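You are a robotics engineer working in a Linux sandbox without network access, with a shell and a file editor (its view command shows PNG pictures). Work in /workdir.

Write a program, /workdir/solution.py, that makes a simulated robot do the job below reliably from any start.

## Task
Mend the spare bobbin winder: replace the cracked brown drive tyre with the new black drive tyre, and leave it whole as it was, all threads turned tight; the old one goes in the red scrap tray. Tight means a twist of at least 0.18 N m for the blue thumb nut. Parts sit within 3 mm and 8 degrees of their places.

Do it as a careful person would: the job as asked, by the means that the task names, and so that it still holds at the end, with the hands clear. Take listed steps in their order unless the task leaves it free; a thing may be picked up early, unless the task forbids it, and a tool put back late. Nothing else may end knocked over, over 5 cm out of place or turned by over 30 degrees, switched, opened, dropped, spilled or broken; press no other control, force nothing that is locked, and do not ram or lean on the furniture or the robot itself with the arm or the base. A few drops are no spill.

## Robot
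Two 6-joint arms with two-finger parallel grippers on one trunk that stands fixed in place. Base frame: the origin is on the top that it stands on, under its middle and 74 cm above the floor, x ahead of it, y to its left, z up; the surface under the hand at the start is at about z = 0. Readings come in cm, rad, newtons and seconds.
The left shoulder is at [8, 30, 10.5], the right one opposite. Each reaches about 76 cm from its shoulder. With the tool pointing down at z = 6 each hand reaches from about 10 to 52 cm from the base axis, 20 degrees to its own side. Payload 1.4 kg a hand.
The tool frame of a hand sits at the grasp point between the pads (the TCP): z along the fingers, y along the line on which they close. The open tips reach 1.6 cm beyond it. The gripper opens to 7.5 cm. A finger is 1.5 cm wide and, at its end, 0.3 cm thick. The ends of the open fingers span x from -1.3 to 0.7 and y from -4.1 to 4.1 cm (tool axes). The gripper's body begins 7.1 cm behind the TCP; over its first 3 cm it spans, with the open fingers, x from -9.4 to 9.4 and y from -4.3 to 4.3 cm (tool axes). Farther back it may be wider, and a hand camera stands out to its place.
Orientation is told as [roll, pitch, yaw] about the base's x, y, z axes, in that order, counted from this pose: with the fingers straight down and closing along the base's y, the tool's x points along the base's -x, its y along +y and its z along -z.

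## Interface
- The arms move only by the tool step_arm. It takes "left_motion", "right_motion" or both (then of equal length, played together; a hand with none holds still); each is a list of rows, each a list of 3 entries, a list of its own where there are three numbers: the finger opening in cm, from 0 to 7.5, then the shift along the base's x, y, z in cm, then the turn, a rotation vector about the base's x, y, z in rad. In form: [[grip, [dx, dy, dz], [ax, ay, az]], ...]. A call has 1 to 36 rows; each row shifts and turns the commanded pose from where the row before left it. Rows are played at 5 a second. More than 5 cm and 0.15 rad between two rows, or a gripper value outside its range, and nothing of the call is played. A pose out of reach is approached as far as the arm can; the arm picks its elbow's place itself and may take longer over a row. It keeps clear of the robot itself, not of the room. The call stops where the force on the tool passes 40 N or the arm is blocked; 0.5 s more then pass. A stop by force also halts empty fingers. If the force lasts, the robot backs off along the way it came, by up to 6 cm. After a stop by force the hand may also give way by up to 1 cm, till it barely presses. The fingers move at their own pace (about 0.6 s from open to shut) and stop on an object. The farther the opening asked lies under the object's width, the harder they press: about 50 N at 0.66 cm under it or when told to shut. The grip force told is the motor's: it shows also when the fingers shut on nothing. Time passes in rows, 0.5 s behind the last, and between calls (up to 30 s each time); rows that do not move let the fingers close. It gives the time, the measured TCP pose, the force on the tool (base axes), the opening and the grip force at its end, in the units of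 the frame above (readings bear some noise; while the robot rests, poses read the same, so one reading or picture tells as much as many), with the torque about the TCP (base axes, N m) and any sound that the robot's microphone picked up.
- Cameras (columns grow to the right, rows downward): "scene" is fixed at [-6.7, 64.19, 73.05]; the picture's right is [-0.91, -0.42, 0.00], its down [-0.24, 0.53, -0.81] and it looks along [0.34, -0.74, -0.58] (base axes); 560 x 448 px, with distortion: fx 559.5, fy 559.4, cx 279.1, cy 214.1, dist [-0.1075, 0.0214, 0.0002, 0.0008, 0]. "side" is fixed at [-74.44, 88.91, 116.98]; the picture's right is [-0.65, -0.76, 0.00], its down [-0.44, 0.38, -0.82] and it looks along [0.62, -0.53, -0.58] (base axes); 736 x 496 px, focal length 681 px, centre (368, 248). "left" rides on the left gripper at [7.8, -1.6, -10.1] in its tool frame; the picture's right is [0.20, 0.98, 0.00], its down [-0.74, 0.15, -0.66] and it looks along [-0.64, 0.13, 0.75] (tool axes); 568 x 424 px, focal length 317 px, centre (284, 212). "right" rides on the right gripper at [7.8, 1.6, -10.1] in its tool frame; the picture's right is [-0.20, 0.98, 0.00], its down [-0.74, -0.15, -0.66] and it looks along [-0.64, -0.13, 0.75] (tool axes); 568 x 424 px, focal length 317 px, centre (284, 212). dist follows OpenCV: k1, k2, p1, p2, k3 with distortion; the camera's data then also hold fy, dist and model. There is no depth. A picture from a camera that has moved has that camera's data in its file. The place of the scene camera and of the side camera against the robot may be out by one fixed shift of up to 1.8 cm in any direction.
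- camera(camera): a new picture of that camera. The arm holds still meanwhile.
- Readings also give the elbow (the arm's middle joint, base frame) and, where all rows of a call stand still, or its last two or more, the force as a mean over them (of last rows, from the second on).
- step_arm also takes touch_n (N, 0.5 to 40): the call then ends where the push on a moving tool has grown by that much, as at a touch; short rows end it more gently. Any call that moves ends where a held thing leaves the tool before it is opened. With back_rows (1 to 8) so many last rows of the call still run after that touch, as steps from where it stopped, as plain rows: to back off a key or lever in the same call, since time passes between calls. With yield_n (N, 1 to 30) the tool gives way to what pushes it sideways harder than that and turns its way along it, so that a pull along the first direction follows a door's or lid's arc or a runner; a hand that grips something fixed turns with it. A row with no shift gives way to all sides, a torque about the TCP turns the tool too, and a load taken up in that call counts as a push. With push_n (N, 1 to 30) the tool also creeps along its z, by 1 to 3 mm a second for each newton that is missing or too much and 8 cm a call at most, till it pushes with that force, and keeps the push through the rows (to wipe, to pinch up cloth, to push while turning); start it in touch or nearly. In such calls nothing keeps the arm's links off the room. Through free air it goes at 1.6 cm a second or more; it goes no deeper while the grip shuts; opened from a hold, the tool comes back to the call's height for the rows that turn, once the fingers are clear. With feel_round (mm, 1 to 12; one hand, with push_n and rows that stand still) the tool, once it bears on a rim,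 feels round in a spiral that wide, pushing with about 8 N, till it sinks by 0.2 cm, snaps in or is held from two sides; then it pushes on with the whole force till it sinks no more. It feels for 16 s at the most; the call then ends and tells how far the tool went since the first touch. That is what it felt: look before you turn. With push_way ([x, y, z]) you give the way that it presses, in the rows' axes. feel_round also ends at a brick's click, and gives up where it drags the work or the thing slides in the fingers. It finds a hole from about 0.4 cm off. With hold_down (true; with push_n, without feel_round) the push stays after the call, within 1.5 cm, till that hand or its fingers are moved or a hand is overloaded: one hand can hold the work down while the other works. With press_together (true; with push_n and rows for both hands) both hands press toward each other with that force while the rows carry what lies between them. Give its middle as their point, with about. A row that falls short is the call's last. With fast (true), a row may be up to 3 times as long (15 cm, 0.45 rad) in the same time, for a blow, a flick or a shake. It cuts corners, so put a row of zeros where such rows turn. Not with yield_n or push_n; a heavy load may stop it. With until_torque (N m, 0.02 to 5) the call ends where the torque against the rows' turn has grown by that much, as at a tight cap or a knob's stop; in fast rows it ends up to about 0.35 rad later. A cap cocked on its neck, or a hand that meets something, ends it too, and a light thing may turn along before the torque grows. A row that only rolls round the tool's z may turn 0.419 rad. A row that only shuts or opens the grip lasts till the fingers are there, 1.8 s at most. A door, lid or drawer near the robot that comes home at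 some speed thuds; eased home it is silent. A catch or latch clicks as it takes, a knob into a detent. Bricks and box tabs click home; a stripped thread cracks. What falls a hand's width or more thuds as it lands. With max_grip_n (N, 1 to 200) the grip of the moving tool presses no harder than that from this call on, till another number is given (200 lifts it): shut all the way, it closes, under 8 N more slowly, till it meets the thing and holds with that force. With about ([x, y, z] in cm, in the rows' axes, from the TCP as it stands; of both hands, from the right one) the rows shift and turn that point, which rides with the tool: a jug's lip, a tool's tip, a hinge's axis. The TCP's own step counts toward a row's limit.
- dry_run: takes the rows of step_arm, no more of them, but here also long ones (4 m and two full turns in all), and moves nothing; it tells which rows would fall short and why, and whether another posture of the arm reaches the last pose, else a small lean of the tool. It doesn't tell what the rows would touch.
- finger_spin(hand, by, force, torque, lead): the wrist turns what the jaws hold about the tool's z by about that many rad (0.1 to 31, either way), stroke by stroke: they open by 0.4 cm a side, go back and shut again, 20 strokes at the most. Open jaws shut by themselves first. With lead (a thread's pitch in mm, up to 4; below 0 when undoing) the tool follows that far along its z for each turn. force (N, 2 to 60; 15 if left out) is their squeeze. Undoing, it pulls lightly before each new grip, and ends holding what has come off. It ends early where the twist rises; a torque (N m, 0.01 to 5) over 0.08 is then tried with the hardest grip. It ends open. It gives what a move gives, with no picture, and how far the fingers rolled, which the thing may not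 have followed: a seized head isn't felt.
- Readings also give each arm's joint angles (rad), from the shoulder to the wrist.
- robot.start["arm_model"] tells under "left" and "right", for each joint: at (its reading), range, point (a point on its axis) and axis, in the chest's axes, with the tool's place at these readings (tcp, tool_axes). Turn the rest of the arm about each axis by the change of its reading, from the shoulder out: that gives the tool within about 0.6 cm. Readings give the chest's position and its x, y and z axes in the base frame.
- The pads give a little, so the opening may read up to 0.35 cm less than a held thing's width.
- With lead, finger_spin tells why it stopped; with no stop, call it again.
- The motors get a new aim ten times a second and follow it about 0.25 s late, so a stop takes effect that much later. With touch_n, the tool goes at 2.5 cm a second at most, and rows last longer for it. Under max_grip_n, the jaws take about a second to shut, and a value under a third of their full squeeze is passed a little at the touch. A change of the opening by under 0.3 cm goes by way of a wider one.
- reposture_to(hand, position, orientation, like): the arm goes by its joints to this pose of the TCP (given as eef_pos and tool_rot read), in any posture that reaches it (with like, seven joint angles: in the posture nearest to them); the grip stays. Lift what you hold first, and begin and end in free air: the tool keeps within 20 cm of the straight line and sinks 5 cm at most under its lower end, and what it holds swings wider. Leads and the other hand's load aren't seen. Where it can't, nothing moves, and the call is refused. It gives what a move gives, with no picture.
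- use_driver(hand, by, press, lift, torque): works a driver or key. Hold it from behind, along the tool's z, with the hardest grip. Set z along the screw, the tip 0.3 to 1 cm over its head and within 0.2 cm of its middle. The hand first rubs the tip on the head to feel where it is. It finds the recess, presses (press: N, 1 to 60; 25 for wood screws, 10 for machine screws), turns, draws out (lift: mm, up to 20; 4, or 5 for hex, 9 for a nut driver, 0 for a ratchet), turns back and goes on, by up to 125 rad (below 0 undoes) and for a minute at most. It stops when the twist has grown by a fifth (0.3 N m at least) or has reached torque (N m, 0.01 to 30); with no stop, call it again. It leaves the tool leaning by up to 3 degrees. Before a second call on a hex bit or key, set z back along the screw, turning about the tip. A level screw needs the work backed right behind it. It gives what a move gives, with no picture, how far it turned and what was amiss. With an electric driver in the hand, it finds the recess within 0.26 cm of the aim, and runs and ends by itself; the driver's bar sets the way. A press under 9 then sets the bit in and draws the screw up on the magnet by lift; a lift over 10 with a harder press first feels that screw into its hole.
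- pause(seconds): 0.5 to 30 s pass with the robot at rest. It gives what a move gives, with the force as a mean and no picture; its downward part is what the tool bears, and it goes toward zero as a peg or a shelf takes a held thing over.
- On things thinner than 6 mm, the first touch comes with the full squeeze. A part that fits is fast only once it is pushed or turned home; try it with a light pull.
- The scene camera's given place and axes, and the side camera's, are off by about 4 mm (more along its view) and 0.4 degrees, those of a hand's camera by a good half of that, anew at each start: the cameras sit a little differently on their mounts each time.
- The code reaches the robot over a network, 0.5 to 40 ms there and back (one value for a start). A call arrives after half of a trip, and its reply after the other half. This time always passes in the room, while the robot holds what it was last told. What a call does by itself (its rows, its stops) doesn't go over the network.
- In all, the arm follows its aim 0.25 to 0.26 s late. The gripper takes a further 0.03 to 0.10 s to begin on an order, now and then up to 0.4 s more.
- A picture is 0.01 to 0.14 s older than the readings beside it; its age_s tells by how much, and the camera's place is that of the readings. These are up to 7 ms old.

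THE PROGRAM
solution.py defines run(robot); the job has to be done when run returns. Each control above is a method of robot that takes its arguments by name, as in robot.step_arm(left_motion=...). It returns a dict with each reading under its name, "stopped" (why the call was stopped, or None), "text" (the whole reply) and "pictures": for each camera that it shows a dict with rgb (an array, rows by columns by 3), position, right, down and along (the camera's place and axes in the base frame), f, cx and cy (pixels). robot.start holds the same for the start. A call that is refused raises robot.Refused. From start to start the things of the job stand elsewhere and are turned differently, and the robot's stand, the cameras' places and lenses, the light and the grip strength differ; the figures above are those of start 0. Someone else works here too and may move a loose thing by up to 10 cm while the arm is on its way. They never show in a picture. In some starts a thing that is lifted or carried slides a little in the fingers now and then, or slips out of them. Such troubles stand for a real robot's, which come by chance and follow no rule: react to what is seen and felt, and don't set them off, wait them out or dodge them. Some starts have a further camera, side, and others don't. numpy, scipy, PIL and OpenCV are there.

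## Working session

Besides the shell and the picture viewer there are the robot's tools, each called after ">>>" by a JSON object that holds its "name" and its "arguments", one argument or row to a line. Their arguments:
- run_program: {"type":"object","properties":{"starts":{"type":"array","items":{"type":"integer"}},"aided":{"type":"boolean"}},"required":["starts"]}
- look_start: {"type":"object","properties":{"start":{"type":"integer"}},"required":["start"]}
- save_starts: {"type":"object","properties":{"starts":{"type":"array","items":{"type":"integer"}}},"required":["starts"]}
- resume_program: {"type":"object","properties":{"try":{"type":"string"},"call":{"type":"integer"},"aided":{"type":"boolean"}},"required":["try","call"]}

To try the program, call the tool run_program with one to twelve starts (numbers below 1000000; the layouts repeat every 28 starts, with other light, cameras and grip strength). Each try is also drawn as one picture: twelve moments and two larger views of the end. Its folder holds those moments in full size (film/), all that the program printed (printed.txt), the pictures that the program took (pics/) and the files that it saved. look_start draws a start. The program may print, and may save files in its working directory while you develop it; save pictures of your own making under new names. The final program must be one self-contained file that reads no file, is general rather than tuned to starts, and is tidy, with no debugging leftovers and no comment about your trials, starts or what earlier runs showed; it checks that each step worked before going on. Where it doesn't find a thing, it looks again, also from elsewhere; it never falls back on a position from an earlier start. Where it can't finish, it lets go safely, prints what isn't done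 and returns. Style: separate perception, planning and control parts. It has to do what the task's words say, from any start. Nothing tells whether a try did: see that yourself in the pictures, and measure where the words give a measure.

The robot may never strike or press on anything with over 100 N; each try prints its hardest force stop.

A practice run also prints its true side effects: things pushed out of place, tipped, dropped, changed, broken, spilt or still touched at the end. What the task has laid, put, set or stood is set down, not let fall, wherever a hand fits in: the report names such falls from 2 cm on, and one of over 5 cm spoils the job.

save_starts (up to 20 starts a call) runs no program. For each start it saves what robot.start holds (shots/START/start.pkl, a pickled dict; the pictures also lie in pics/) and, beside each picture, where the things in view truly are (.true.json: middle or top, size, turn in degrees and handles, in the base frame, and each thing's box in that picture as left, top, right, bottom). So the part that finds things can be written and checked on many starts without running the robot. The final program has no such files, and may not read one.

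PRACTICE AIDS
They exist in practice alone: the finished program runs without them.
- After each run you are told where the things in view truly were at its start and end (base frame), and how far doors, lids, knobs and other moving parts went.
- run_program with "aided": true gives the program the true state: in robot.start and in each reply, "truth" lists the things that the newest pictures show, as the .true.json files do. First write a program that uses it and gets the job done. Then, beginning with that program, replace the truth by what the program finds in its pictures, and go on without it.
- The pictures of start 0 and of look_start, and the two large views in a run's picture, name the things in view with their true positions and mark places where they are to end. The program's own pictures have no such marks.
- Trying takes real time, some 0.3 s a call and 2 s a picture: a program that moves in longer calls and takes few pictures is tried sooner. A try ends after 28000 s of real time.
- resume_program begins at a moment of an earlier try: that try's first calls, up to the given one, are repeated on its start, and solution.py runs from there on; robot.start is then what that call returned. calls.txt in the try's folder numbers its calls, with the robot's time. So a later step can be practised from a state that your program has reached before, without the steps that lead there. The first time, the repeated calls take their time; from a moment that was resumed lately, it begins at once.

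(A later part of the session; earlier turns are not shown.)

View /workdir/pics/sc0.png

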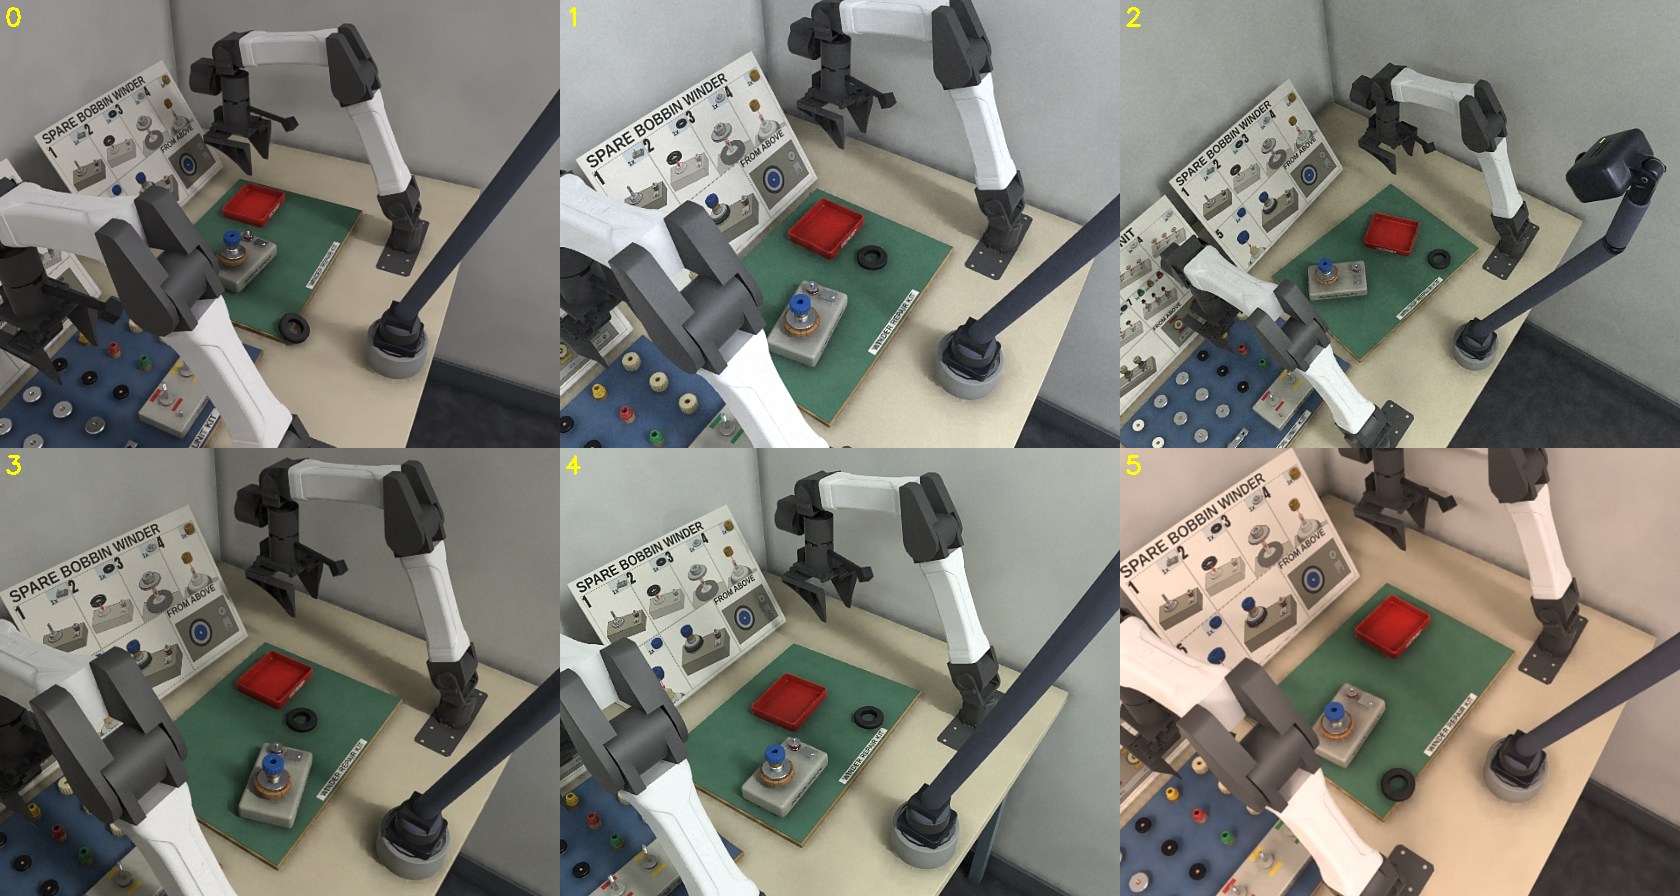

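View /workdir/pics/sc18.png

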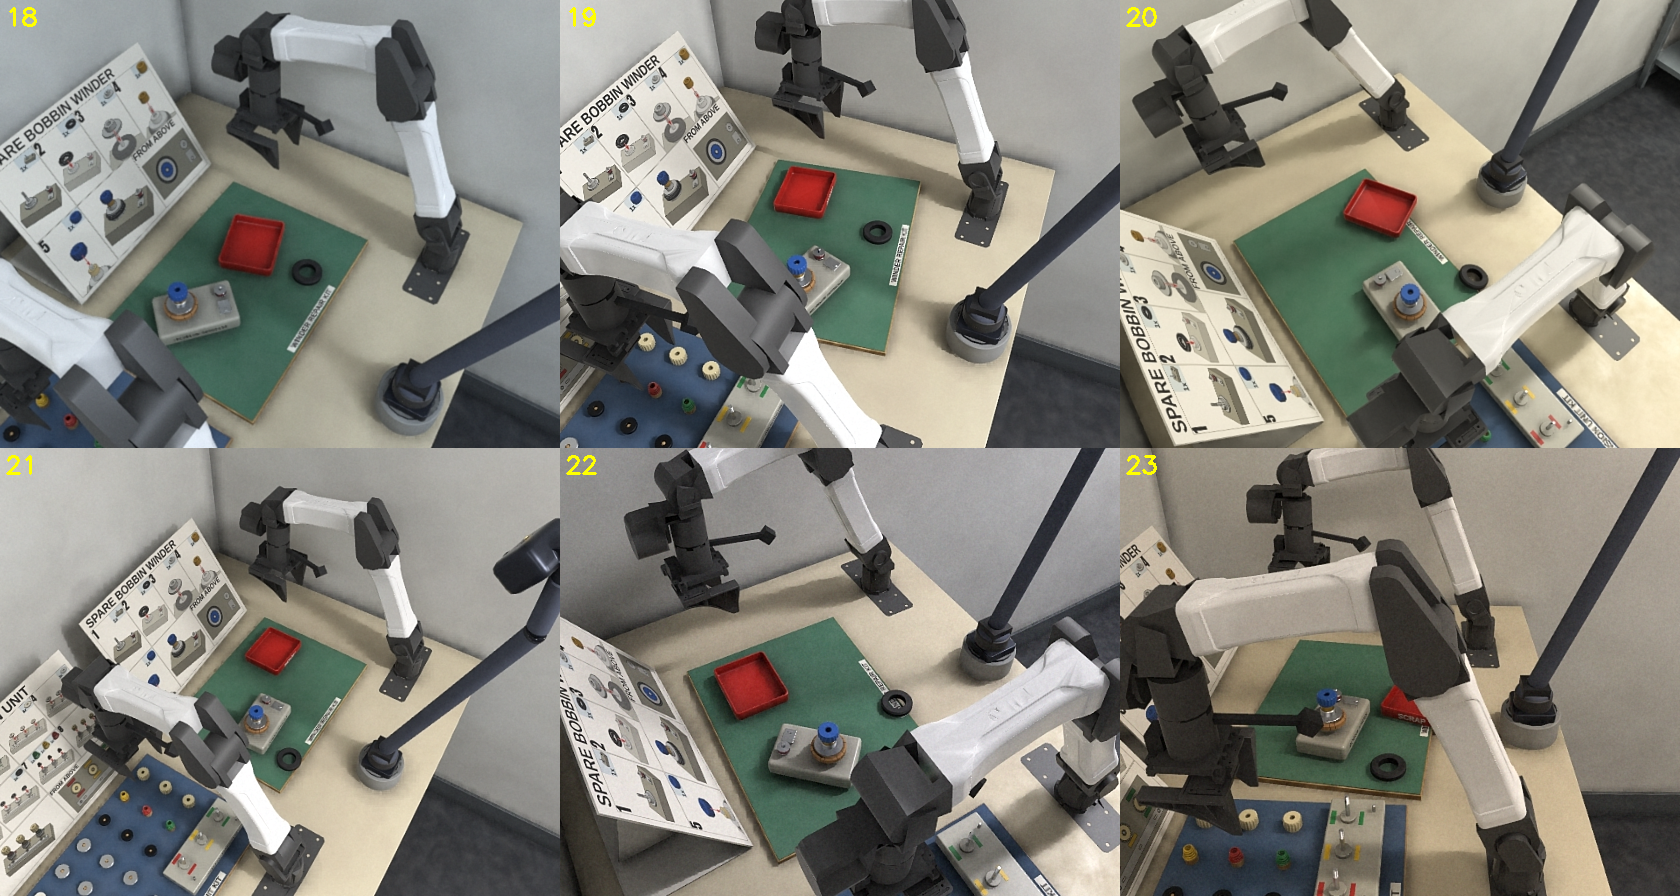

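```bash
cd /workdir; grep -o '"name": "scrap tray"[^}]*' shots/*/pics/000_s*e.true.json | head -40; python3 -c "
import pickle,numpy as np
for s in range(0,28,3):
    d=pickle.load(open(f'shots/{s}/start.pkl','rb'))
    print(s,d['chest position'],d['chest axes'],[ (k,p['f'],p['cx'],p['cy'],p.get('dist'),p.get('model')) for k,p in d['pictures'].items()])
"
```

```text
shots/0/pics/000_scene.true.json:"name": "scrap tray", "top": [39.7, -27.1, 1.6], "size": [11.4, 9.4], "yaw": -91.0
shots/0/pics/000_side.true.json:"name": "scrap tray", "top": [39.7, -27.1, 1.6], "size": [11.4, 9.4], "yaw": -91.0
shots/1/pics/000_scene.true.json:"name": "scrap tray", "top": [34.9, -12.6, 1.6], "size": [11.4, 9.4], "yaw": -90.0
shots/1/pics/000_side.true.json:"name": "scrap tray", "top": [34.9, -12.6, 1.6], "size": [11.4, 9.4], "yaw": -90.0
shots/10/pics/000_scene.true.json:"name": "scrap tray", "top": [32.2, -10.4, 1.6], "size": [11.4, 9.4], "yaw": 174.0
shots/10/pics/000_side.true.json:"name": "scrap tray", "top": [32.2, -10.4, 1.6], "size": [11.4, 9.4], "yaw": 174.0
shots/11/pics/000_scene.true.json:"name": "scrap tray", "top": [34.8, -15.7, 1.6], "size": [11.4, 9.4], "yaw": -91.0
shots/11/pics/000_side.true.json:"name": "scrap tray", "top": [34.8, -15.7, 1.6], "size": [11.4, 9.4], "yaw": -91.0
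shots/12/pics/000_scene.true.json:"name": "scrap tray", "top": [39.8, -16.3, 1.6], "size": [11.4, 9.4], "yaw": -84.0
shots/12/pics/000_side.true.json:"name": "scrap tray", "top": [39.8, -16.3, 1.6], "size": [11.4, 9.4], "yaw": -84.0
shots/13/pics/000_scene.true.json:"name": "scrap tray", "top": [26.7, -17.2, 1.6], "size": [11.4, 9.4], "yaw": -123.0
shots/13/pics/000_side.true.json:"name": "scrap tray", "top": [26.7, -17.2, 1.6], "size": [11.4, 9.4], "yaw": -123.0
shots/14/pics/000_scene.true.json:"name": "scrap tray", "top": [37.1, -14.6, 1.6], "size": [11.4, 9.4], "yaw": -83.0
shots/14/pics/000_side.true.json:"name": "scrap tray", "top": [37.1, -14.6, 1.6], "size": [11.4, 9.4], "yaw": -83.0
shots/15/pics/000_scene.true.json:"name": "scrap tray", "top": [35.6, -26.2, 1.6], "size": [11.4, 9.4], "yaw": -88.0
shots/15/pics/000_side.true.json:"name": "scrap tray", "top": [35.6, -26.2, 1.6], "size": [11.4, 9.4], "yaw": -88.0
shots/16/pics/000_scene.true.json:"name": "scrap tray", "top": [16.8, 2.4, 1.4], "size": [11.4, 9.4], "yaw": 173.0
shots/16/pics/000_side.true.json:"name": "scrap tray", "top": [16.8, 2.4, 1.4], "size": [11.4, 9.4], "yaw": 173.0
shots/17/pics/000_scene.true.json:"name": "scrap tray", "top": [36.8, -20.6, 1.6], "size": [11.4, 9.4], "yaw": -87.0
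shots/17/pics/000_side.true.json:"name": "scrap tray", "top": [36.8, -20.6, 1.6], "size": [11.4, 9.4], "yaw": -87.0
shots/18/pics/000_scene.true.json:"name": "scrap tray", "top": [37.3, -13.4, 1.6], "size": [11.4, 9.4], "yaw": 109.0
shots/18/pics/000_side.true.json:"name": "scrap tray", "top": [37.3, -13.4, 1.6], "size": [11.4, 9.4], "yaw": 109.0
shots/19/pics/000_scene.true.json:"name": "scrap tray", "top": [40.1, -18.4, 1.6], "size": [11.4, 9.4], "yaw": -80.0
shots/19/pics/000_side.true.json:"name": "scrap tray", "top": [40.1, -18.4, 1.6], "size": [11.4, 9.4], "yaw": -80.0
shots/2/pics/000_scene.true.json:"name": "scrap tray", "top": [32.7, -14.7, 1.6], "size": [11.4, 9.4], "yaw": -161.0
shots/2/pics/000_side.true.json:"name": "scrap tray", "top": [32.7, -14.7, 1.6], "size": [11.4, 9.4], "yaw": -161.0
shots/20/pics/000_scene.true.json:"name": "scrap tray", "top": [23.8, -9.7, 1.6], "size": [11.4, 9.4], "yaw": -60.0
shots/20/pics/000_side.true.json:"name": "scrap tray", "top": [23.8, -9.7, 1.6], "size": [11.4, 9.4], "yaw": -60.0
shots/21/pics/000_scene.true.json:"name": "scrap tray", "top": [37.5, -16.3, 1.6], "size": [11.4, 9.4], "yaw": -91.0
shots/21/pics/000_side.true.json:"name": "scrap tray", "top": [37.5, -16.3, 1.6], "size": [11.4, 9.4], "yaw": -91.0
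shots/22/pics/000_scene.true.json:"name": "scrap tray", "top": [42.2, -15.6, 1.6], "size": [11.4, 9.4], "yaw": -92.0
shots/22/pics/000_side.true.json:"name": "scrap tray", "top": [42.2, -15.6, 1.6], "size": [11.4, 9.4], "yaw": -92.0
shots/23/pics/000_scene.true.json:"name": "scrap tray", "top": [18.4, -4.7, 1.6], "size": [11.4, 9.4], "yaw": 161.0
shots/23/pics/000_side.true.json:"name": "scrap tray", "top": [18.4, -4.7, 1.6], "size": [11.4, 9.4], "yaw": 161.0
shots/24/pics/000_scene.true.json:"name": "scrap tray", "top": [35.8, -12.0, 1.6], "size": [11.4, 9.4], "yaw": 110.0
shots/24/pics/000_side.true.json:"name": "scrap tray", "top": [35.8, -12.0, 1.6], "size": [11.4, 9.4], "yaw": 110.0
shots/25/pics/000_scene.true.json:"name": "scrap tray", "top": [24.8, -15.9, 1.6], "size": [11.4, 9.4], "yaw": -71.0
shots/25/pics/000_side.true.json:"name": "scrap tray", "top": [24.8, -15.9, 1.6], "size": [11.4, 9.4], "yaw": -71.0
shots/26/pics/000_scene.true.json:"name": "scrap tray", "top": [32.5, -16.6, 1.6], "size": [11.4, 9.4], "yaw": -32.0
shots/26/pics/000_side.true.json:"name": "scrap tray", "top": [32.5, -16.6, 1.6], "size": [11.4, 9.4], "yaw": -32.0
0 [-0.01, 0.02, 10.5] [[1.0, 0.0, 0.0], [0.0, 1.0, 0.0], [0.0, 0.0, 1.0]] [('scene', 559.5, 279.1, 214.1, array([-0.1075,  0.0214,  0.0002,  0.0008,  0.    ]), 'radial'), ('right', 317.0, 284.0, 212.0, None, None), ('left', 317.0, 284.0, 212.0, None, None), ('side', 681.4, 368.0, 248.0, None, None)]
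3 [-0.01, 0.01, 10.51] [[1.0, 0.0, 0.0], [0.0, 1.0, 0.0], [0.0, 0.0, 1.0]] [('scene', 559.5, 279.1, 214.1, array([-0.1075,  0.0214,  0.0002,  0.0008,  0.    ]), 'radial'), ('right', 317.0, 284.0, 212.0, None, None), ('left', 317.0, 284.0, 212.0, None, None), ('side', 601.8, 368.0, 248.0, None, None)]
6 [-0.02, -0.02, 10.49] [[1.0, 0.0, 0.0], [0.0, 1.0, 0.0], [0.0, 0.0, 1.0]] [('scene', 544.5, 279.1, 214.1, array([-0.1075,  0.0214,  0.0002,  0.0008,  0.    ]), 'radial'), ('right', 317.0, 284.0, 212.0, None, None), ('left', 317.0, 284.0, 212.0, None, None), ('side', 681.4, 368.0, 248.0, None, None)]
9 [0.0, 0.01, 10.5] [[1.0, 0.0, 0.0], [0.0, 1.0, 0.0], [0.0, 0.0, 1.0]] [('scene', 559.5, 279.1, 214.1, array([-0.1075,  0.0214,  0.0002,  0.0008,  0.    ]), 'radial'), ('right', 317.0, 284.0, 212.0, None, None), ('left', 317.0, 284.0, 212.0, None, None), ('side', 681.4, 368.0, 248.0, None, None)]
12 [0.0, -0.01, 10.49] [[1.0, 0.0, 0.0], [0.0, 1.0, 0.0], [0.0, 0.0, 1.0]] [('scene', 544.9, 279.1, 214.1, array([-0.1075,  0.0214,  0.0002,  0.0008,  0.    ]), 'radial'), ('right', 317.0, 284.0, 212.0, None, None), ('left', 317.0, 284.0, 212.0, None, None), ('side', 662.5, 368.0, 248.0, None, None)]
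15 [0.03, -0.02, 10.49] [[1.0, 0.0, 0.0], [0.0, 1.0, 0.0], [0.0, 0.0, 1.0]] [('scene', 498.0, 279.1, 214.1, array([-0.1075,  0.0214,  0.0002,  0.0008,  0.    ]), 'radial'), ('right', 317.0, 284.0, 212.0, None, None), ('left', 317.0, 284.0, 212.0, None, None), ('side', 681.4, 368.0, 248.0, None, None)]
18 [-0.02, 0.01, 10.5] [[1.0, 0.0, 0.0], [0.0, 1.0, 0.0], [0.0, 0.0, 1.0]] [('scene', 559.5, 279.1, 214.1, array([-0.1075,  0.0214,  0.0002,  0.0008,  0.    ]), 'radial'), ('right', 317.0, 284.0, 212.0, None, None), ('left', 317.0, 284.0, 212.0, None, None), ('side', 681.4, 368.0, 248.0, None, None)]
21 [-0.01, 0.01, 10.5] [[1.0, 0.0, 0.0], [0.0, 1.0, 0.0], [0.0, 0.0, 1.0]] [('scene', 559.5, 279.1, 214.1, array([-0.1075,  0.0214,  0.0002,  0.0008,  0.    ]), 'radial'), ('right', 317.0, 284.0, 212.0, None, None), ('left', 317.0, 284.0, 212.0, None, None), ('side', 681.4, 368.0, 248.0, None, None)]
24 [-0.01, -0.0, 10.51] [[1.0, 0.0, 0.0], [0.0, 1.0, 0.0], [0.0, 0.0, 1.0]] [('scene', 544.6, 279.1, 214.1, array([-0.1075,  0.0214,  0.0002,  0.0008,  0.    ]), 'radial'), ('right', 317.0, 284.0, 212.0, None, None), ('left', 317.0, 284.0, 212.0, None, None), ('side', 612.1, 368.0, 248.0, None, None)]
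27 [-0.01, 0.01, 10.52] [[1.0, 0.0, 0.0], [0.0, 1.0, 0.0], [0.0, 0.0, 1.0]] [('scene', 559.5, 279.1, 214.1, array([-0.1075,  0.0214,  0.0002,  0.0008,  0.    ]), 'radial'), ('right', 317.0, 284.0, 212.0, None, None), ('left', 317.0, 284.0, 212.0, None, None), ('side', 608.0, 368.0, 248.0, None, None)]
```

```bash
mkdir -p /workdir/dev; cd /workdir; cat > dev/base.py <<'E'
import numpy as np, cv2, pickle, time
from scipy.spatial.transform import Rotation as Rot
R0=np.diag([-1.,1.,-1.])
def rot_of(rpy): return Rot.from_euler('xyz',rpy).as_matrix()@R0
def rpy_of(R): return Rot.from_matrix(R@R0.T).as_euler('xyz')
class Arm:
    def __init__(s,robot,name):
        s.r=robot;s.n=name;s.last=robot.start;s.grip=7.5
    @property
    def p(s): return np.array(s.last[s.n+'_eef_pos'])
    @property
    def R(s): return rot_of(s.last[s.n+'_tool_rot'])
    def show(s,tag=''):
        l=s.last;n=s.n
        print(tag,'t',l['clock'],l[n+'_eef_pos'],l[n+'_tool_rot'],'F',l[n+'_contact_force'],'T',l[n+'_wrist_torque'],'w',l[n+'_gripper_width'],l[n+'_grip_force'],'stop',l['stopped'])
    def step(s,rows,**k):
        s.last=s.r.step_arm(**{s.n+'_motion':rows},**k);return s.last
    def rel(s,d,rv=(0,0,0),v=3.0,w=0.14,hold=0,**k):
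        d=np.array(d,float);rv=np.array(rv,float)
        n=int(max(1,np.ceil(np.linalg.norm(d)/v),np.ceil(np.linalg.norm(rv)/w)))
        return s.step([[s.grip,(d/n).tolist(),(rv/n).tolist()]]*n+[[s.grip,[0,0,0],[0,0,0]]]*hold,**k)
    def go(s,p,R,**k):
        return s.rel(np.array(p)-s.p,Rot.from_matrix(R@s.R.T).as_rotvec(),**k)
LOG=[]
def snap(robot,cam,tag=''):
    r=robot.camera(camera=cam);LOG.append((tag,cam,r));pickle.dump(LOG,open('log.pkl','wb'));return r
E
cat > dev/e1.py <<'E'
def run(robot):
    a=Arm(robot,'right')
    print(robot.start.keys(), [m for m in dir(robot) if not m.startswith('_')])
    T={t['name']:t for t in robot.start['truth']}
    c=np.array(T['blue thumb nut']['centre'])
    r=a.rel([0,0,6]);a.show('up');print(r['text'],r.keys(),r['pictures'].keys())
    for i in range(3):
        a.rel([0,0,0]);a.show('zero')
    for i in range(5):
        a.rel([0.1,0,0]);a.show('x+.1')
    for i in range(5):
        a.rel([0,0.1,0]);a.show('y+.1')
    for i in range(5):
        a.rel([0,0,-0.1]);a.show('z-.1')
    a.go([38,-12,22],rot_of([0,-0.6,0]));a.show('board');r=snap(robot,'right','board');print(r['text'],r.keys())
    for yaw in (0.7,0,1.6):
        for z in (18,13):
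            a.go([c[0],c[1],z],rot_of([0,0,yaw]));a.show(f'go {yaw} {z}');r=snap(robot,'right')
    print(r['truth'])
    snap(robot,'scene')
E
cat dev/base.py dev/e1.py > solution.py
```

```text
(no output)
```

>>> {"name": "run_program", "arguments": {
  "starts": [0],
  "aided": true
}}

```text
start 0: the program ran to its end; ended at 25 s after 34 calls; force stops 0; side effects: none; picture: runs/003_start0/film.png
truly, at the start (base frame, cm): spare winder body middle [33.2, -8.2, 5.6], turned -98.0 degrees; black drive tyre middle [17.3, 2.5, 1.6], turned 12.0 degrees; clamp plate middle [33.5, -6.0, 7.3], turned -98.0 degrees; brass collar middle [33.5, -6.0, 8.5], turned -98.0 degrees; blue thumb nut middle [33.5, -6.0, 9.9], turned -98.0 degrees; cracked brown drive tyre middle [33.5, -6.0, 6.0], turned -98.0 degrees; scrap tray top [39.7, -27.1, 1.6], turned -91.0 degrees; black release collar middle [42.2, 26.4, 2.4], turned -90.0 degrees; tension disc middle [42.2, 32.8, 2.3], turned -90.0 degrees; black release collar middle [36.0, 26.4, 2.4], turned -90.0 degrees; red scrap tray middle [39.7, -27.1, 2.3], turned -91.0 degrees; tension disc middle [36.0, 32.8, 2.3], turned -90.0 degrees; tension unit kit board middle [36.0, 29.6, 1.3], turned -90.0 degrees; black release collar middle [48.4, 26.4, 2.4], turned -90.0 degrees; tension disc middle [48.4, 32.8, 2.3], turned -90.0 degrees; red cone spring middle [42.2, 20.0, 2.9], turned -90.0 degrees
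truly, at the end (base frame, cm): spare winder body middle [33.2, -8.2, 5.6], turned -98.0 degrees; black drive tyre middle [17.3, 2.5, 1.6], turned 12.0 degrees; clamp plate middle [33.5, -6.0, 7.3], turned -98.0 degrees; brass collar middle [33.5, -6.0, 8.5], turned -98.0 degrees; blue thumb nut middle [33.5, -6.0, 9.9], turned -98.0 degrees; cracked brown drive tyre middle [33.5, -6.0, 6.0], turned -98.0 degrees; scrap tray top [39.7, -27.1, 1.6], turned -91.0 degrees; black release collar middle [42.2, 26.4, 2.4], turned -90.0 degrees; tension disc middle [42.2, 32.8, 2.3], turned -90.0 degrees; black release collar middle [36.0, 26.4, 2.4], turned -90.0 degrees; tension disc middle [36.0, 32.8, 2.3], turned -90.0 degrees; tension unit kit board middle [36.0, 29.6, 1.3], turned -90.0 degrees; black release collar middle [48.4, 26.4, 2.4], turned -90.0 degrees; tension disc middle [48.4, 32.8, 2.3], turned -90.0 degrees; red cone spring middle [42.2, 20.0, 2.9], turned -90.0 degrees; green cone spring middle [36.0, 20.0, 2.9], turned -90.0 degrees
 None
go 0 13 t 21.1 [33.43, -5.8, 12.77] [-0.007, 0.018, -0.002] F [-0.3, -0.1, -0.3] T [0.04, -0.01, 0.04] w 7.49 0.0 stop None
go 1.6 18 t 22.4 [33.62, -6.25, 14.24] [0.01, -0.011, 0.375] F [-1.6, -1.2, -2.1] T [-0.01, -0.03, -0.02] w 7.49 0.0 stop None
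go 1.6 13 t 24.8 [33.38, -5.87, 12.57] [0.009, 0.009, 1.601] F [2.1, 2.5, 1.8] T [-0.03, 0.03, -0.02] w 7.49 0.0 stop None
[{'name': 'spare winder body', 'centre': [33.2, -8.2, 5.6], 'size': [13.6, 8.4, 8.7], 'yaw': -98.0, 'tilt': 0, 'foot_top_z': [1.2, 9.9]}, {'name': 'black drive tyre', 'centre': [17.3, 2.5, 1.6], 'size': [5.6, 5.6, 1.2], 'yaw': 12.0, 'tilt': 23, 'foot_top_z': [-0.2, 3.5]}, {'name': 'clamp plate', 'centre': [33.5, -6.0, 7.3], 'size': [4.6, 4.6, 1.4], 'yaw': -98.0, 'tilt': 0, 'foot_top_z': [6.6, 8.0]}, {'name': 'brass collar', 'centre': [33.5, -6.0, 8.5], 'size': [2.0, 2.0, 1.1], 'yaw': -98.0, 'tilt': 0, 'foot_top_z': [8.0, 9.1]}, {'name': 'blue thumb nut', 'centre': [33.5, -6.0, 9.9], 'size': [3.2, 3.2, 1.6], 'yaw': -98.0, 'tilt': 0, 'foot_top_z': [9.1, 10.7]}, {'name': 'cracked brown drive tyre', 'centre': [33.5, -6.0, 6.0], 'size': [5.6, 5.6, 1.2], 'yaw': -98.0, 'tilt': 0, 'foot_top_z': [5.4, 6.6]}, {'name': 'scrap tray', 'top': [39.7, -27.1, 1.6], 'size': [11.4, 9.4], 'yaw': -91.0}, {'name': 'black release collar', 'centre': [42.2, 26.4, 2.4], 'size': [2.5, 2.5, 0.6], 'yaw': -90.0, 'tilt': 0, 'foot_top_z': [2.1, 2.7]}, {'name': 'tension disc', 'centre': [42.2, 32.8, 2.3], 'size': [2.9, 2.9, 0.3], 'yaw': -90.0, 'tilt': 0, 'foot_top_z': [2.1, 2.4]}, {'name': 'black release collar', 'centre': [36.0, 26.4, 2.4], 'size': [2.5, 2.5, 0.6], 'yaw': -90.0, 'tilt': 0, 'foot_top_z': [2.1, 2.7]}, {'name': 'tension disc', 'centre': [36.0, 32.8, 2.3], 'size': [2.9, 2.9, 0.3], 'yaw': -90.0, 'tilt': 0, 'foot_top_z': [2.1, 2.4]}, {'name': 'tension unit kit board', 'centre': [36.0, 29.6, 1.3], 'size': [42.0, 31.6, 2.5], 'yaw': -90.0, 'tilt': 0, 'foot_top_z': [0.0, 2.5]}, {'name': 'black release collar', 'centre': [48.4, 26.4, 2.4], 'size': [2.5, 2.5, 0.6], 'yaw': -90.0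, 'tilt': 0, 'foot_top_z': [2.1, 2.7]}, {'name': 'tension disc', 'centre': [48.4, 32.8, 2.3], 'size': [2.9, 2.9, 0.3], 'yaw': -90.0, 'tilt': 0, 'foot_top_z': [2.1, 2.4]}, {'name': 'red cone spring', 'centre': [42.2, 20.0, 2.9], 'size': [2.0, 2.0, 1.5], 'yaw': -90.0, 'tilt': 0, 'foot_top_z': [2.1, 3.6]}, {'name': 'green cone spring', 'centre': [36.0, 20.0, 2.9], 'size': [2.0, 2.0, 1.5], 'yaw': -90.0, 'tilt': 0, 'foot_top_z': [2.1, 3.6]}]
```

```bash
cd /workdir/runs/003_start0; ls . pics | head -40; cut -c1-420 printed.txt | grep -v '^left\|^chest' | head -70; head -c 600 calls.txt
```

```text
.:
calls.txt
film
film.png
log.pkl
pics
printed.txt
solution.py

pics:
000_left.json
000_left.png
000_right.json
000_right.png
000_scene.json
000_scene.png
000_side.json
000_side.png
023_right.json
023_right.png
026_right.json
026_right.png
028_right.json
028_right.png
030_right.json
030_right.png
032_right.json
032_right.png
035_right.json
035_right.png
037_right.json
037_right.png
038_scene.json
038_scene.png
dict_keys(['stopped', 'text', 'clock', 'left_eef_pos', 'left_tool_rot', 'left_contact_force', 'left_wrist_torque', 'left_gripper_width', 'left_grip_force', 'left_joint angles', 'left_elbow', 'right_eef_pos', 'right_tool_rot', 'right_contact_force', 'right_wrist_torque', 'right_gripper_width', 'right_grip_force', 'right_joint angles', 'right_elbow', 'chest position', 'chest axes', 'truth', 'pictures', 'arm_model']) ['
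up t 0.8 [39.63, -29.43, 15.13] [0.008, 0.005, 0.002] F [-3.4, -0.1, -1.7] T [0.0, -0.02, 0.03] w 7.49 0.0 stop None
clock: 0.8
right_eef_pos: [39.63, -29.43, 15.13]
right_tool_rot: [0.008, 0.005, 0.002]
right_contact_force: [-3.4, -0.1, -1.7]
right_wrist_torque: [0.0, -0.02, 0.03]
right_gripper_width: 7.49
right_grip_force: 0.0
right_joint angles: [0.01, 0.447, 0.0, 1.173, 1.527, 1.562, 0.01]
right_elbow: [19.39, -29.89, 34.3]
right hand out of reach, approached as far as the arm can: row 1 (row 1: joint 4 at its end (1 is at the shoulder); short by 0.5 cm and 0.0 rad)
right joints allow a turn about the tool's z of: [2.094, -2.094]
zero t 1.5 [39.62, -29.45, 15.15] [0.008, 0.005, 0.0] F [-2.0, 0.2, -0.7] T [0.04, -0.03, -0.04] w 7.49 0.0 stop None
zero t 2.2 [39.63, -29.45, 15.15] [0.008, 0.005, 0.0] F [-1.5, -0.1, -1.5] T [0.0, -0.03, 0.0] w 7.49 0.1 stop None
zero t 2.9 [39.63, -29.45, 15.16] [0.008, 0.005, 0.0] F [-2.3, 0.4, -1.1] T [-0.02, -0.02, 0.0] w 7.49 0.1 stop None
x+.1 t 3.6 [39.68, -29.45, 15.05] [0.009, 0.007, 0.0] F [-2.0, -0.4, -0.8] T [0.0, -0.01, -0.04] w 7.49 0.1 stop None
x+.1 t 4.3 [39.74, -29.53, 15.06] [0.008, 0.005, -0.002] F [-2.7, 1.2, -1.2] T [0.0, 0.0, -0.02] w 7.49 0.1 stop None
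x+.1 t 5.0 [39.78, -29.48, 15.08] [0.008, 0.003, 0.0] F [-2.2, -0.8, -2.2] T [-0.02, -0.02, -0.06] w 7.49 0.1 stop None
x+.1 t 5.7 [39.8, -29.48, 15.02] [0.008, 0.005, 0.0] F [-2.4, -0.2, -1.0] T [0.02, 0.01, 0.03] w 7.49 0.1 stop None
x+.1 t 6.4 [40.03, -29.47, 15.02] [0.008, 0.002, 0.0] F [-1.4, 0.0, -0.6] T [-0.01, -0.03, 0.0] w 7.49 0.1 stop None
y+.1 t 7.1 [40.05, -29.43, 15.01] [0.008, 0.002, 0.002] F [-2.0, 0.6, 0.4] T [-0.01, -0.05, 0.01] w 7.49 0.1 stop None
y+.1 t 7.8 [40.05, -29.36, 15.04] [0.008, 0.002, 0.002] F [-1.4, -0.4, -0.6] T [0.0, -0.03, 0.0] w 7.49 0.1 stop None
y+.1 t 8.6 [40.08, -29.33, 15.04] [0.009, 0.0, 0.003] F [-1.0, 0.6, 1.0] T [0.0, 0.0, 0.05] w 7.49 0.1 stop None
y+.1 t 9.3 [40.07, -29.31, 15.05] [0.009, 0.0, 0.002] F [-0.3, -1.7, 0.6] T [-0.02, 0.0, 0.01] w 7.49 0.1 stop None
y+.1 t 10.0 [40.07, -29.28, 15.05] [0.009, 0.0, 0.002] F [-0.7, -0.5, 0.5] T [0.0, 0.01, 0.0] w 7.49 0.0 stop None
z-.1 t 10.7 [40.05, -29.23, 15.03] [0.009, 0.002, 0.002] F [-2.1, -0.2, -1.1] T [0.02, 0.01, 0.0] w 7.49 0.1 stop None
z-.1 t 11.4 [40.07, -29.23, 15.02] [0.009, 0.0, 0.002] F [-1.1, -0.4, -0.3] T [-0.01, -0.01, 0.02] w 7.49 0.0 stop None
z-.1 t 12.1 [40.07, -29.22, 15.02] [0.009, 0.002, 0.002] F [-0.9, -0.7, -0.4] T [0.01, 0.0, 0.03] w 7.49 0.1 stop None
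z-.1 t 12.8 [40.1, -29.13, 14.98] [0.009, 0.0, 0.002] F [0.8, -0.3, 0.2] T [-0.01, 0.01, 0.01] w 7.49 0.1 stop None
z-.1 t 13.5 [40.11, -29.13, 14.93] [0.009, 0.0, 0.002] F [0.3, 0.2, 0.5] T [0.04, 0.02, 0.01] w 7.49 0.0 stop None
board t 15.4 [38.16, -11.97, 21.26] [-0.002, -0.576, -0.002] F [1.2, 0.2, 0.6] T [-0.02, 0.04, 0.03] w 7.49 0.1 stop None
taken dict_keys(['stopped', 'text', 'taken', 'truth', 'pictures'])
go 0.7 18 t 17.2 [34.79, -7.86, 19.31] [-0.045, -0.19, 0.496] F [-0.2, -0.4, 0.7] T [-0.04, 0.01, -0.04] w 7.49 0.1 stop None
go 0.7 13 t 18.5 [33.49, -6.15, 13.32] [0.0, -0.004, 0.697] F [-2.3, -1.6, 0.7] T [-0.04, -0.04, -0.01] w 7.49 0.0 stop None
go 0 18 t 19.4 [33.19, -5.85, 13.67] [0.007, 0.004, 0.578] F [-2.5, -1.0, -0.4] T [-0.02, -0.02, 0.0] w 7.49 0.0 stop None
go 0 13 t 21.1 [33.43, -5.8, 12.77] [-0.007, 0.018, -0.002] F [-0.3, -0.1, -0.3] T [0.04, -0.01, 0.04] w 7.49 0.0 stop None
go 1.6 18 t 22.4 [33.62, -6.25, 14.24] [0.01, -0.011, 0.375] F [-1.6, -1.2, -2.1] T [-0.01, -0.03, -0.02] w 7.49 0.0 stop None
go 1.6 13 t 24.8 [33.38, -5.87, 12.57] [0.009, 0.009, 1.601] F [2.1, 2.5, 1.8] T [-0.03, 0.03, -0.02] w 7.49 0.0 stop None
[{'name': 'spare winder body', 'centre': [33.2, -8.2, 5.6], 'size': [13.6, 8.4, 8.7], 'yaw': -98.0, 'tilt': 0, 'foot_top_z': [1.2, 9.9]}, {'name': 'black drive tyre', 'centre': [17.3, 2.5, 1.6], 'size': [5.6, 5.6, 1.2], 'yaw': 12.0, 'tilt': 23, 'foot_top_z': [-0.2, 3.5]}, {'name': 'clamp plate', 'centre': [33.5, -6.0, 7.3], 'size': [4.6, 4.6, 1.4], 'yaw': -98.0, 'tilt': 0, 'foot_top_z': [6.6, 8.0]}, {'name': 'brass c
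1 0.8 s step_arm
2 1.5 s step_arm
3 2.2 s step_arm
4 2.9 s step_arm
5 3.6 s step_arm
6 4.3 s step_arm
7 5.0 s step_arm
8 5.7 s step_arm
9 6.4 s step_arm
10 7.1 s step_arm
11 7.8 s step_arm
12 8.6 s step_arm
13 9.3 s step_arm
14 10.0 s step_arm
15 10.7 s step_arm
16 11.4 s step_arm
17 12.1 s step_arm
18 12.8 s step_arm
19 13.5 s step_arm
20 15.4 s step_arm
21 15.5 s camera
22 17.2 s step_arm
23 17.2 s camera
24 18.5 s step_arm
25 18.5 s camera
26 19.4 s step_arm
27 19.5 s camera
28 21.1 s step_arm
29 21.1 s camera
30 22.4 s step_arm
31 22.4 s camera
32 24.8 s step_arm
33 24.8 s camera
34 24.8 s
```

```bash
cd /workdir; cat > dev/mont.py <<'E'
import sys,cv2,numpy as np
def mont(ims,out,cols=3,scale=1.0,labels=None):
    ims=[cv2.resize(i,None,fx=scale,fy=scale,interpolation=cv2.INTER_CUBIC if scale>1 else cv2.INTER_AREA) for i in ims]
    h=max(i.shape[0] for i in ims);w=max(i.shape[1] for i in ims)
    rows=(len(ims)+cols-1)//cols
    M=np.zeros((rows*h,cols*w,3),np.uint8)
    for k,i in enumerate(ims):
        y,x=(k//cols)*h,(k%cols)*w
        M[y:y+i.shape[0],x:x+i.shape[1]]=i
        if labels: cv2.putText(M,str(labels[k]),(x+4,y+16),0,0.5,(0,255,255),1)
    cv2.imwrite(out,M)
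if __name__=='__main__':
    fs=sys.argv[3:]
    mont([cv2.imread(f) for f in fs],'/workdir/pics/m.png',int(sys.argv[1]),float(sys.argv[2]),[f.split('/')[-1] for f in fs])
E
cd runs/003_start0/pics; python3 /workdir/dev/mont.py 2 1.5 023_right.png 026_right.png 028_right.png 037_right.png
```

```text
(no output)
```

View /workdir/pics/m.png

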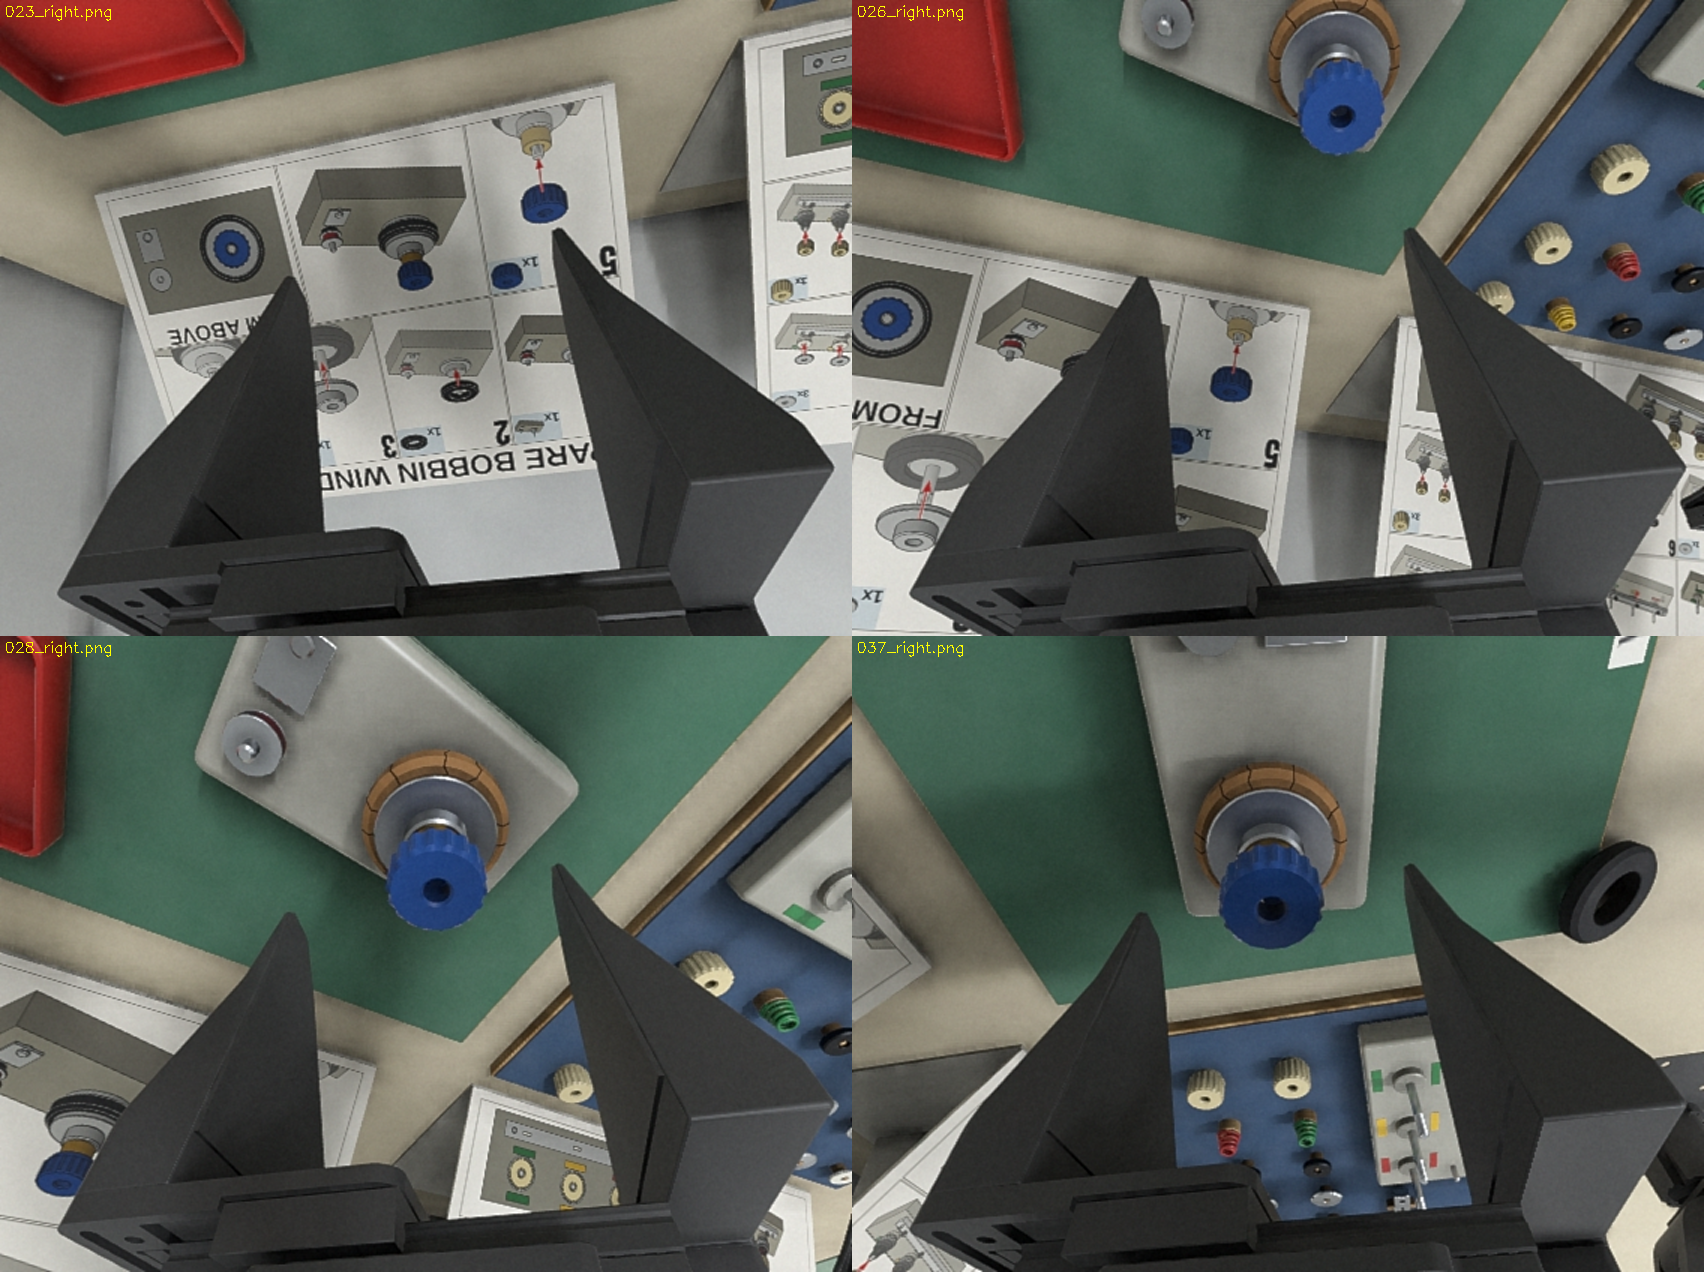

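```bash
cd /workdir; cat > dev/ov1.py <<'E'
import pickle,numpy as np,cv2,sys
sys.path.insert(0,'dev')
from mont import mont
L=pickle.load(open('runs/003_start0/log.pkl','rb'))
def proj(p,X):
    d=X-p['position'];z=d@p['along']
    return np.stack([p['cx']+p['f']*(d@p['right'])/z,p['cy']+p['f']*(d@p['down'])/z],-1)
ims=[]
t=np.linspace(0,2*np.pi,60)
for i in (2,4,6):
    p=L[i][2]['pictures']['right'];S=4
    im=cv2.resize(p['rgb'][:,:,::-1],None,fx=S,fy=S,interpolation=cv2.INTER_CUBIC)
    for r,z in ((1.6,10.7),(.45,10.7),(2.3,6.9),(2.8,6)):
        uv=proj(p,np.stack([33.5+r*np.cos(t),-6+r*np.sin(t),z+0*t],-1))
        cv2.polylines(im,[(uv*S).astype(np.int32)],True,(0,255,255),1)
    a=np.radians(-98);e=np.array([[np.cos(a),np.sin(a)],[-np.sin(a),np.cos(a)]])
    for z in (1.2,4.2):
        c=np.array([[1,1],[1,-1],[-1,-1],[-1,1]])*[6.8,4.2]@e+[33.2,-8.2]
        cv2.polylines(im,[(proj(p,np.c_[c,[z]*4])*S).astype(np.int32)],True,(0,0,255),1)
    ims.append(im[:260*S,110*S:420*S])
mont(ims[:2],'pics/m.png',2,0.7)
E
python3 dev/ov1.py
```

```text
(no output)
```

View /workdir/pics/m.png

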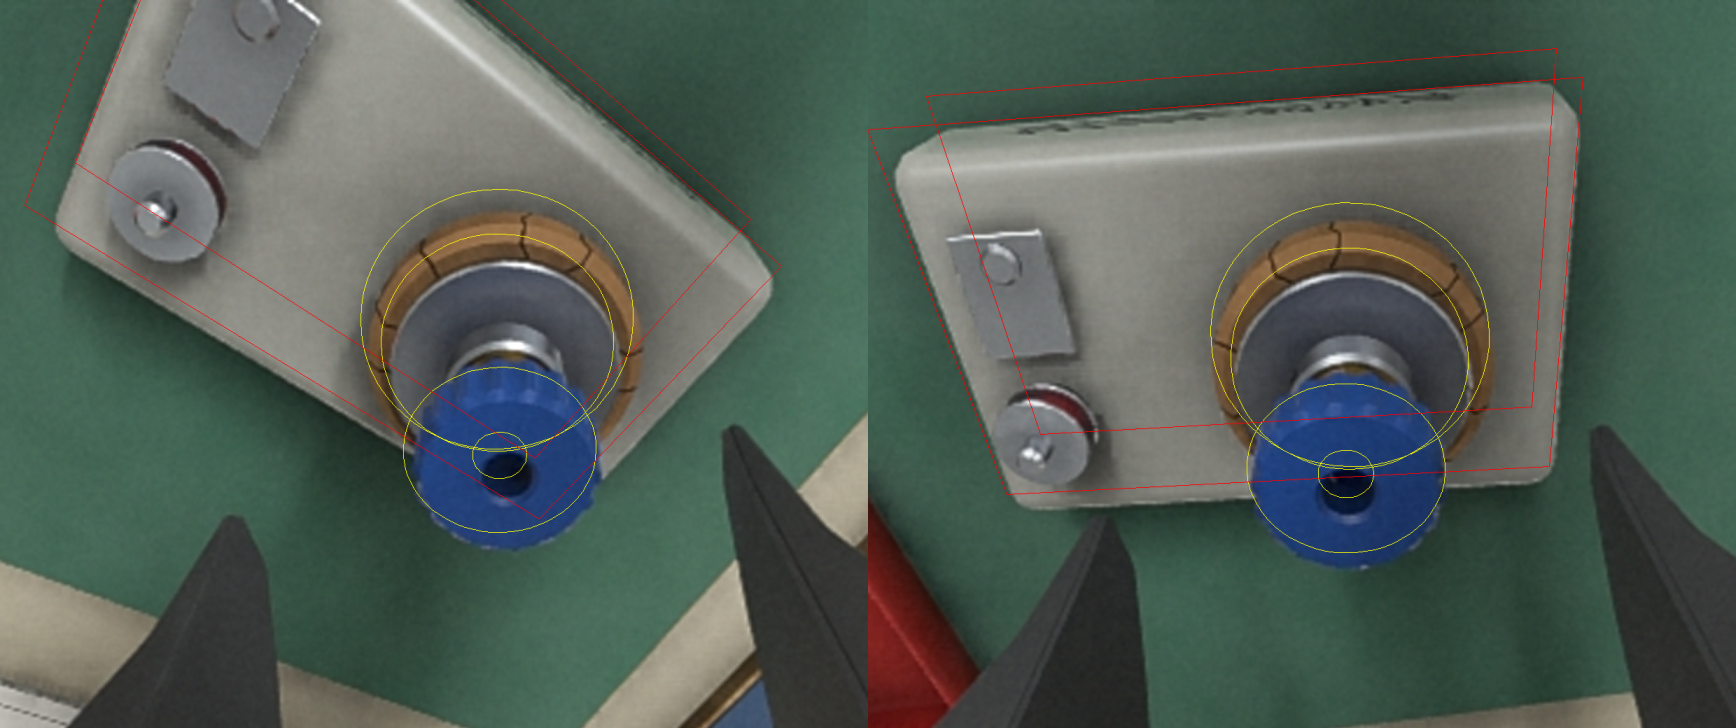

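```bash
cd /workdir; cat >> dev/base.py <<'E'
import sys,builtins
_out=open('out.txt','w')
def print(*a,**k): builtins.print(*a,file=_out,flush=True)
def settle(a,p,R,n=6,tol=0.05,g=0.8,verbose=False):
    a.go(p,R)
    es=[]
    for i in range(n):
        e=np.array(p)-a.p;rv=Rot.from_matrix(R@a.R.T).as_rotvec();es.append((e.round(2).tolist(),round(float(np.degrees(np.linalg.norm(rv))),1)))
        if np.abs(e).max()<tol: break
        a.rel(e*g,rv*g*0.5)
    if verbose: print('settle',es)
def truth(r,names=('winder','tyre','clamp','brass','thumb')):
    return [(t['name'][:9],t['centre'],t['yaw'],t['tilt']) for t in r.get('truth',[]) if any(n in t['name'] for n in names)]
def grip(a,w,**k):
    a.grip=w;return a.rel([0,0,0],**k)
E
cat > dev/e2.py <<'E'
def run(robot):
    a=Arm(robot,'right')
    c=np.array([33.5+0.2,-6.0+0.2]);R=rot_of([0,0,0.7])
    def at(xy,z,**k): settle(a,[xy[0],xy[1],z],R,verbose=True,**k);a.show('at')
    def pic(t): r=snap(robot,'right',t);print(t,truth(r))
    a.go([36,-25,14.5],rot_of([0,0,0.2]))
    at(c,13.3);pic('over')
    at(c,10.9);pic('around nut')
    grip(a,0,max_grip_n=15);a.show('gripped');pic('gripped')
    for i in range(4):
        r=robot.finger_spin(hand='right',by=-12,lead=-1.25,force=20);a.last=r;print(r['text']);pic('spun')
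        if r['right_gripper_width']<3.3: break
    a.grip=0
    at(c,13.2);pic('nut lifted');snap(robot,'scene')
E
cat dev/base.py dev/e2.py > solution.py
```

```text
(no output)
```

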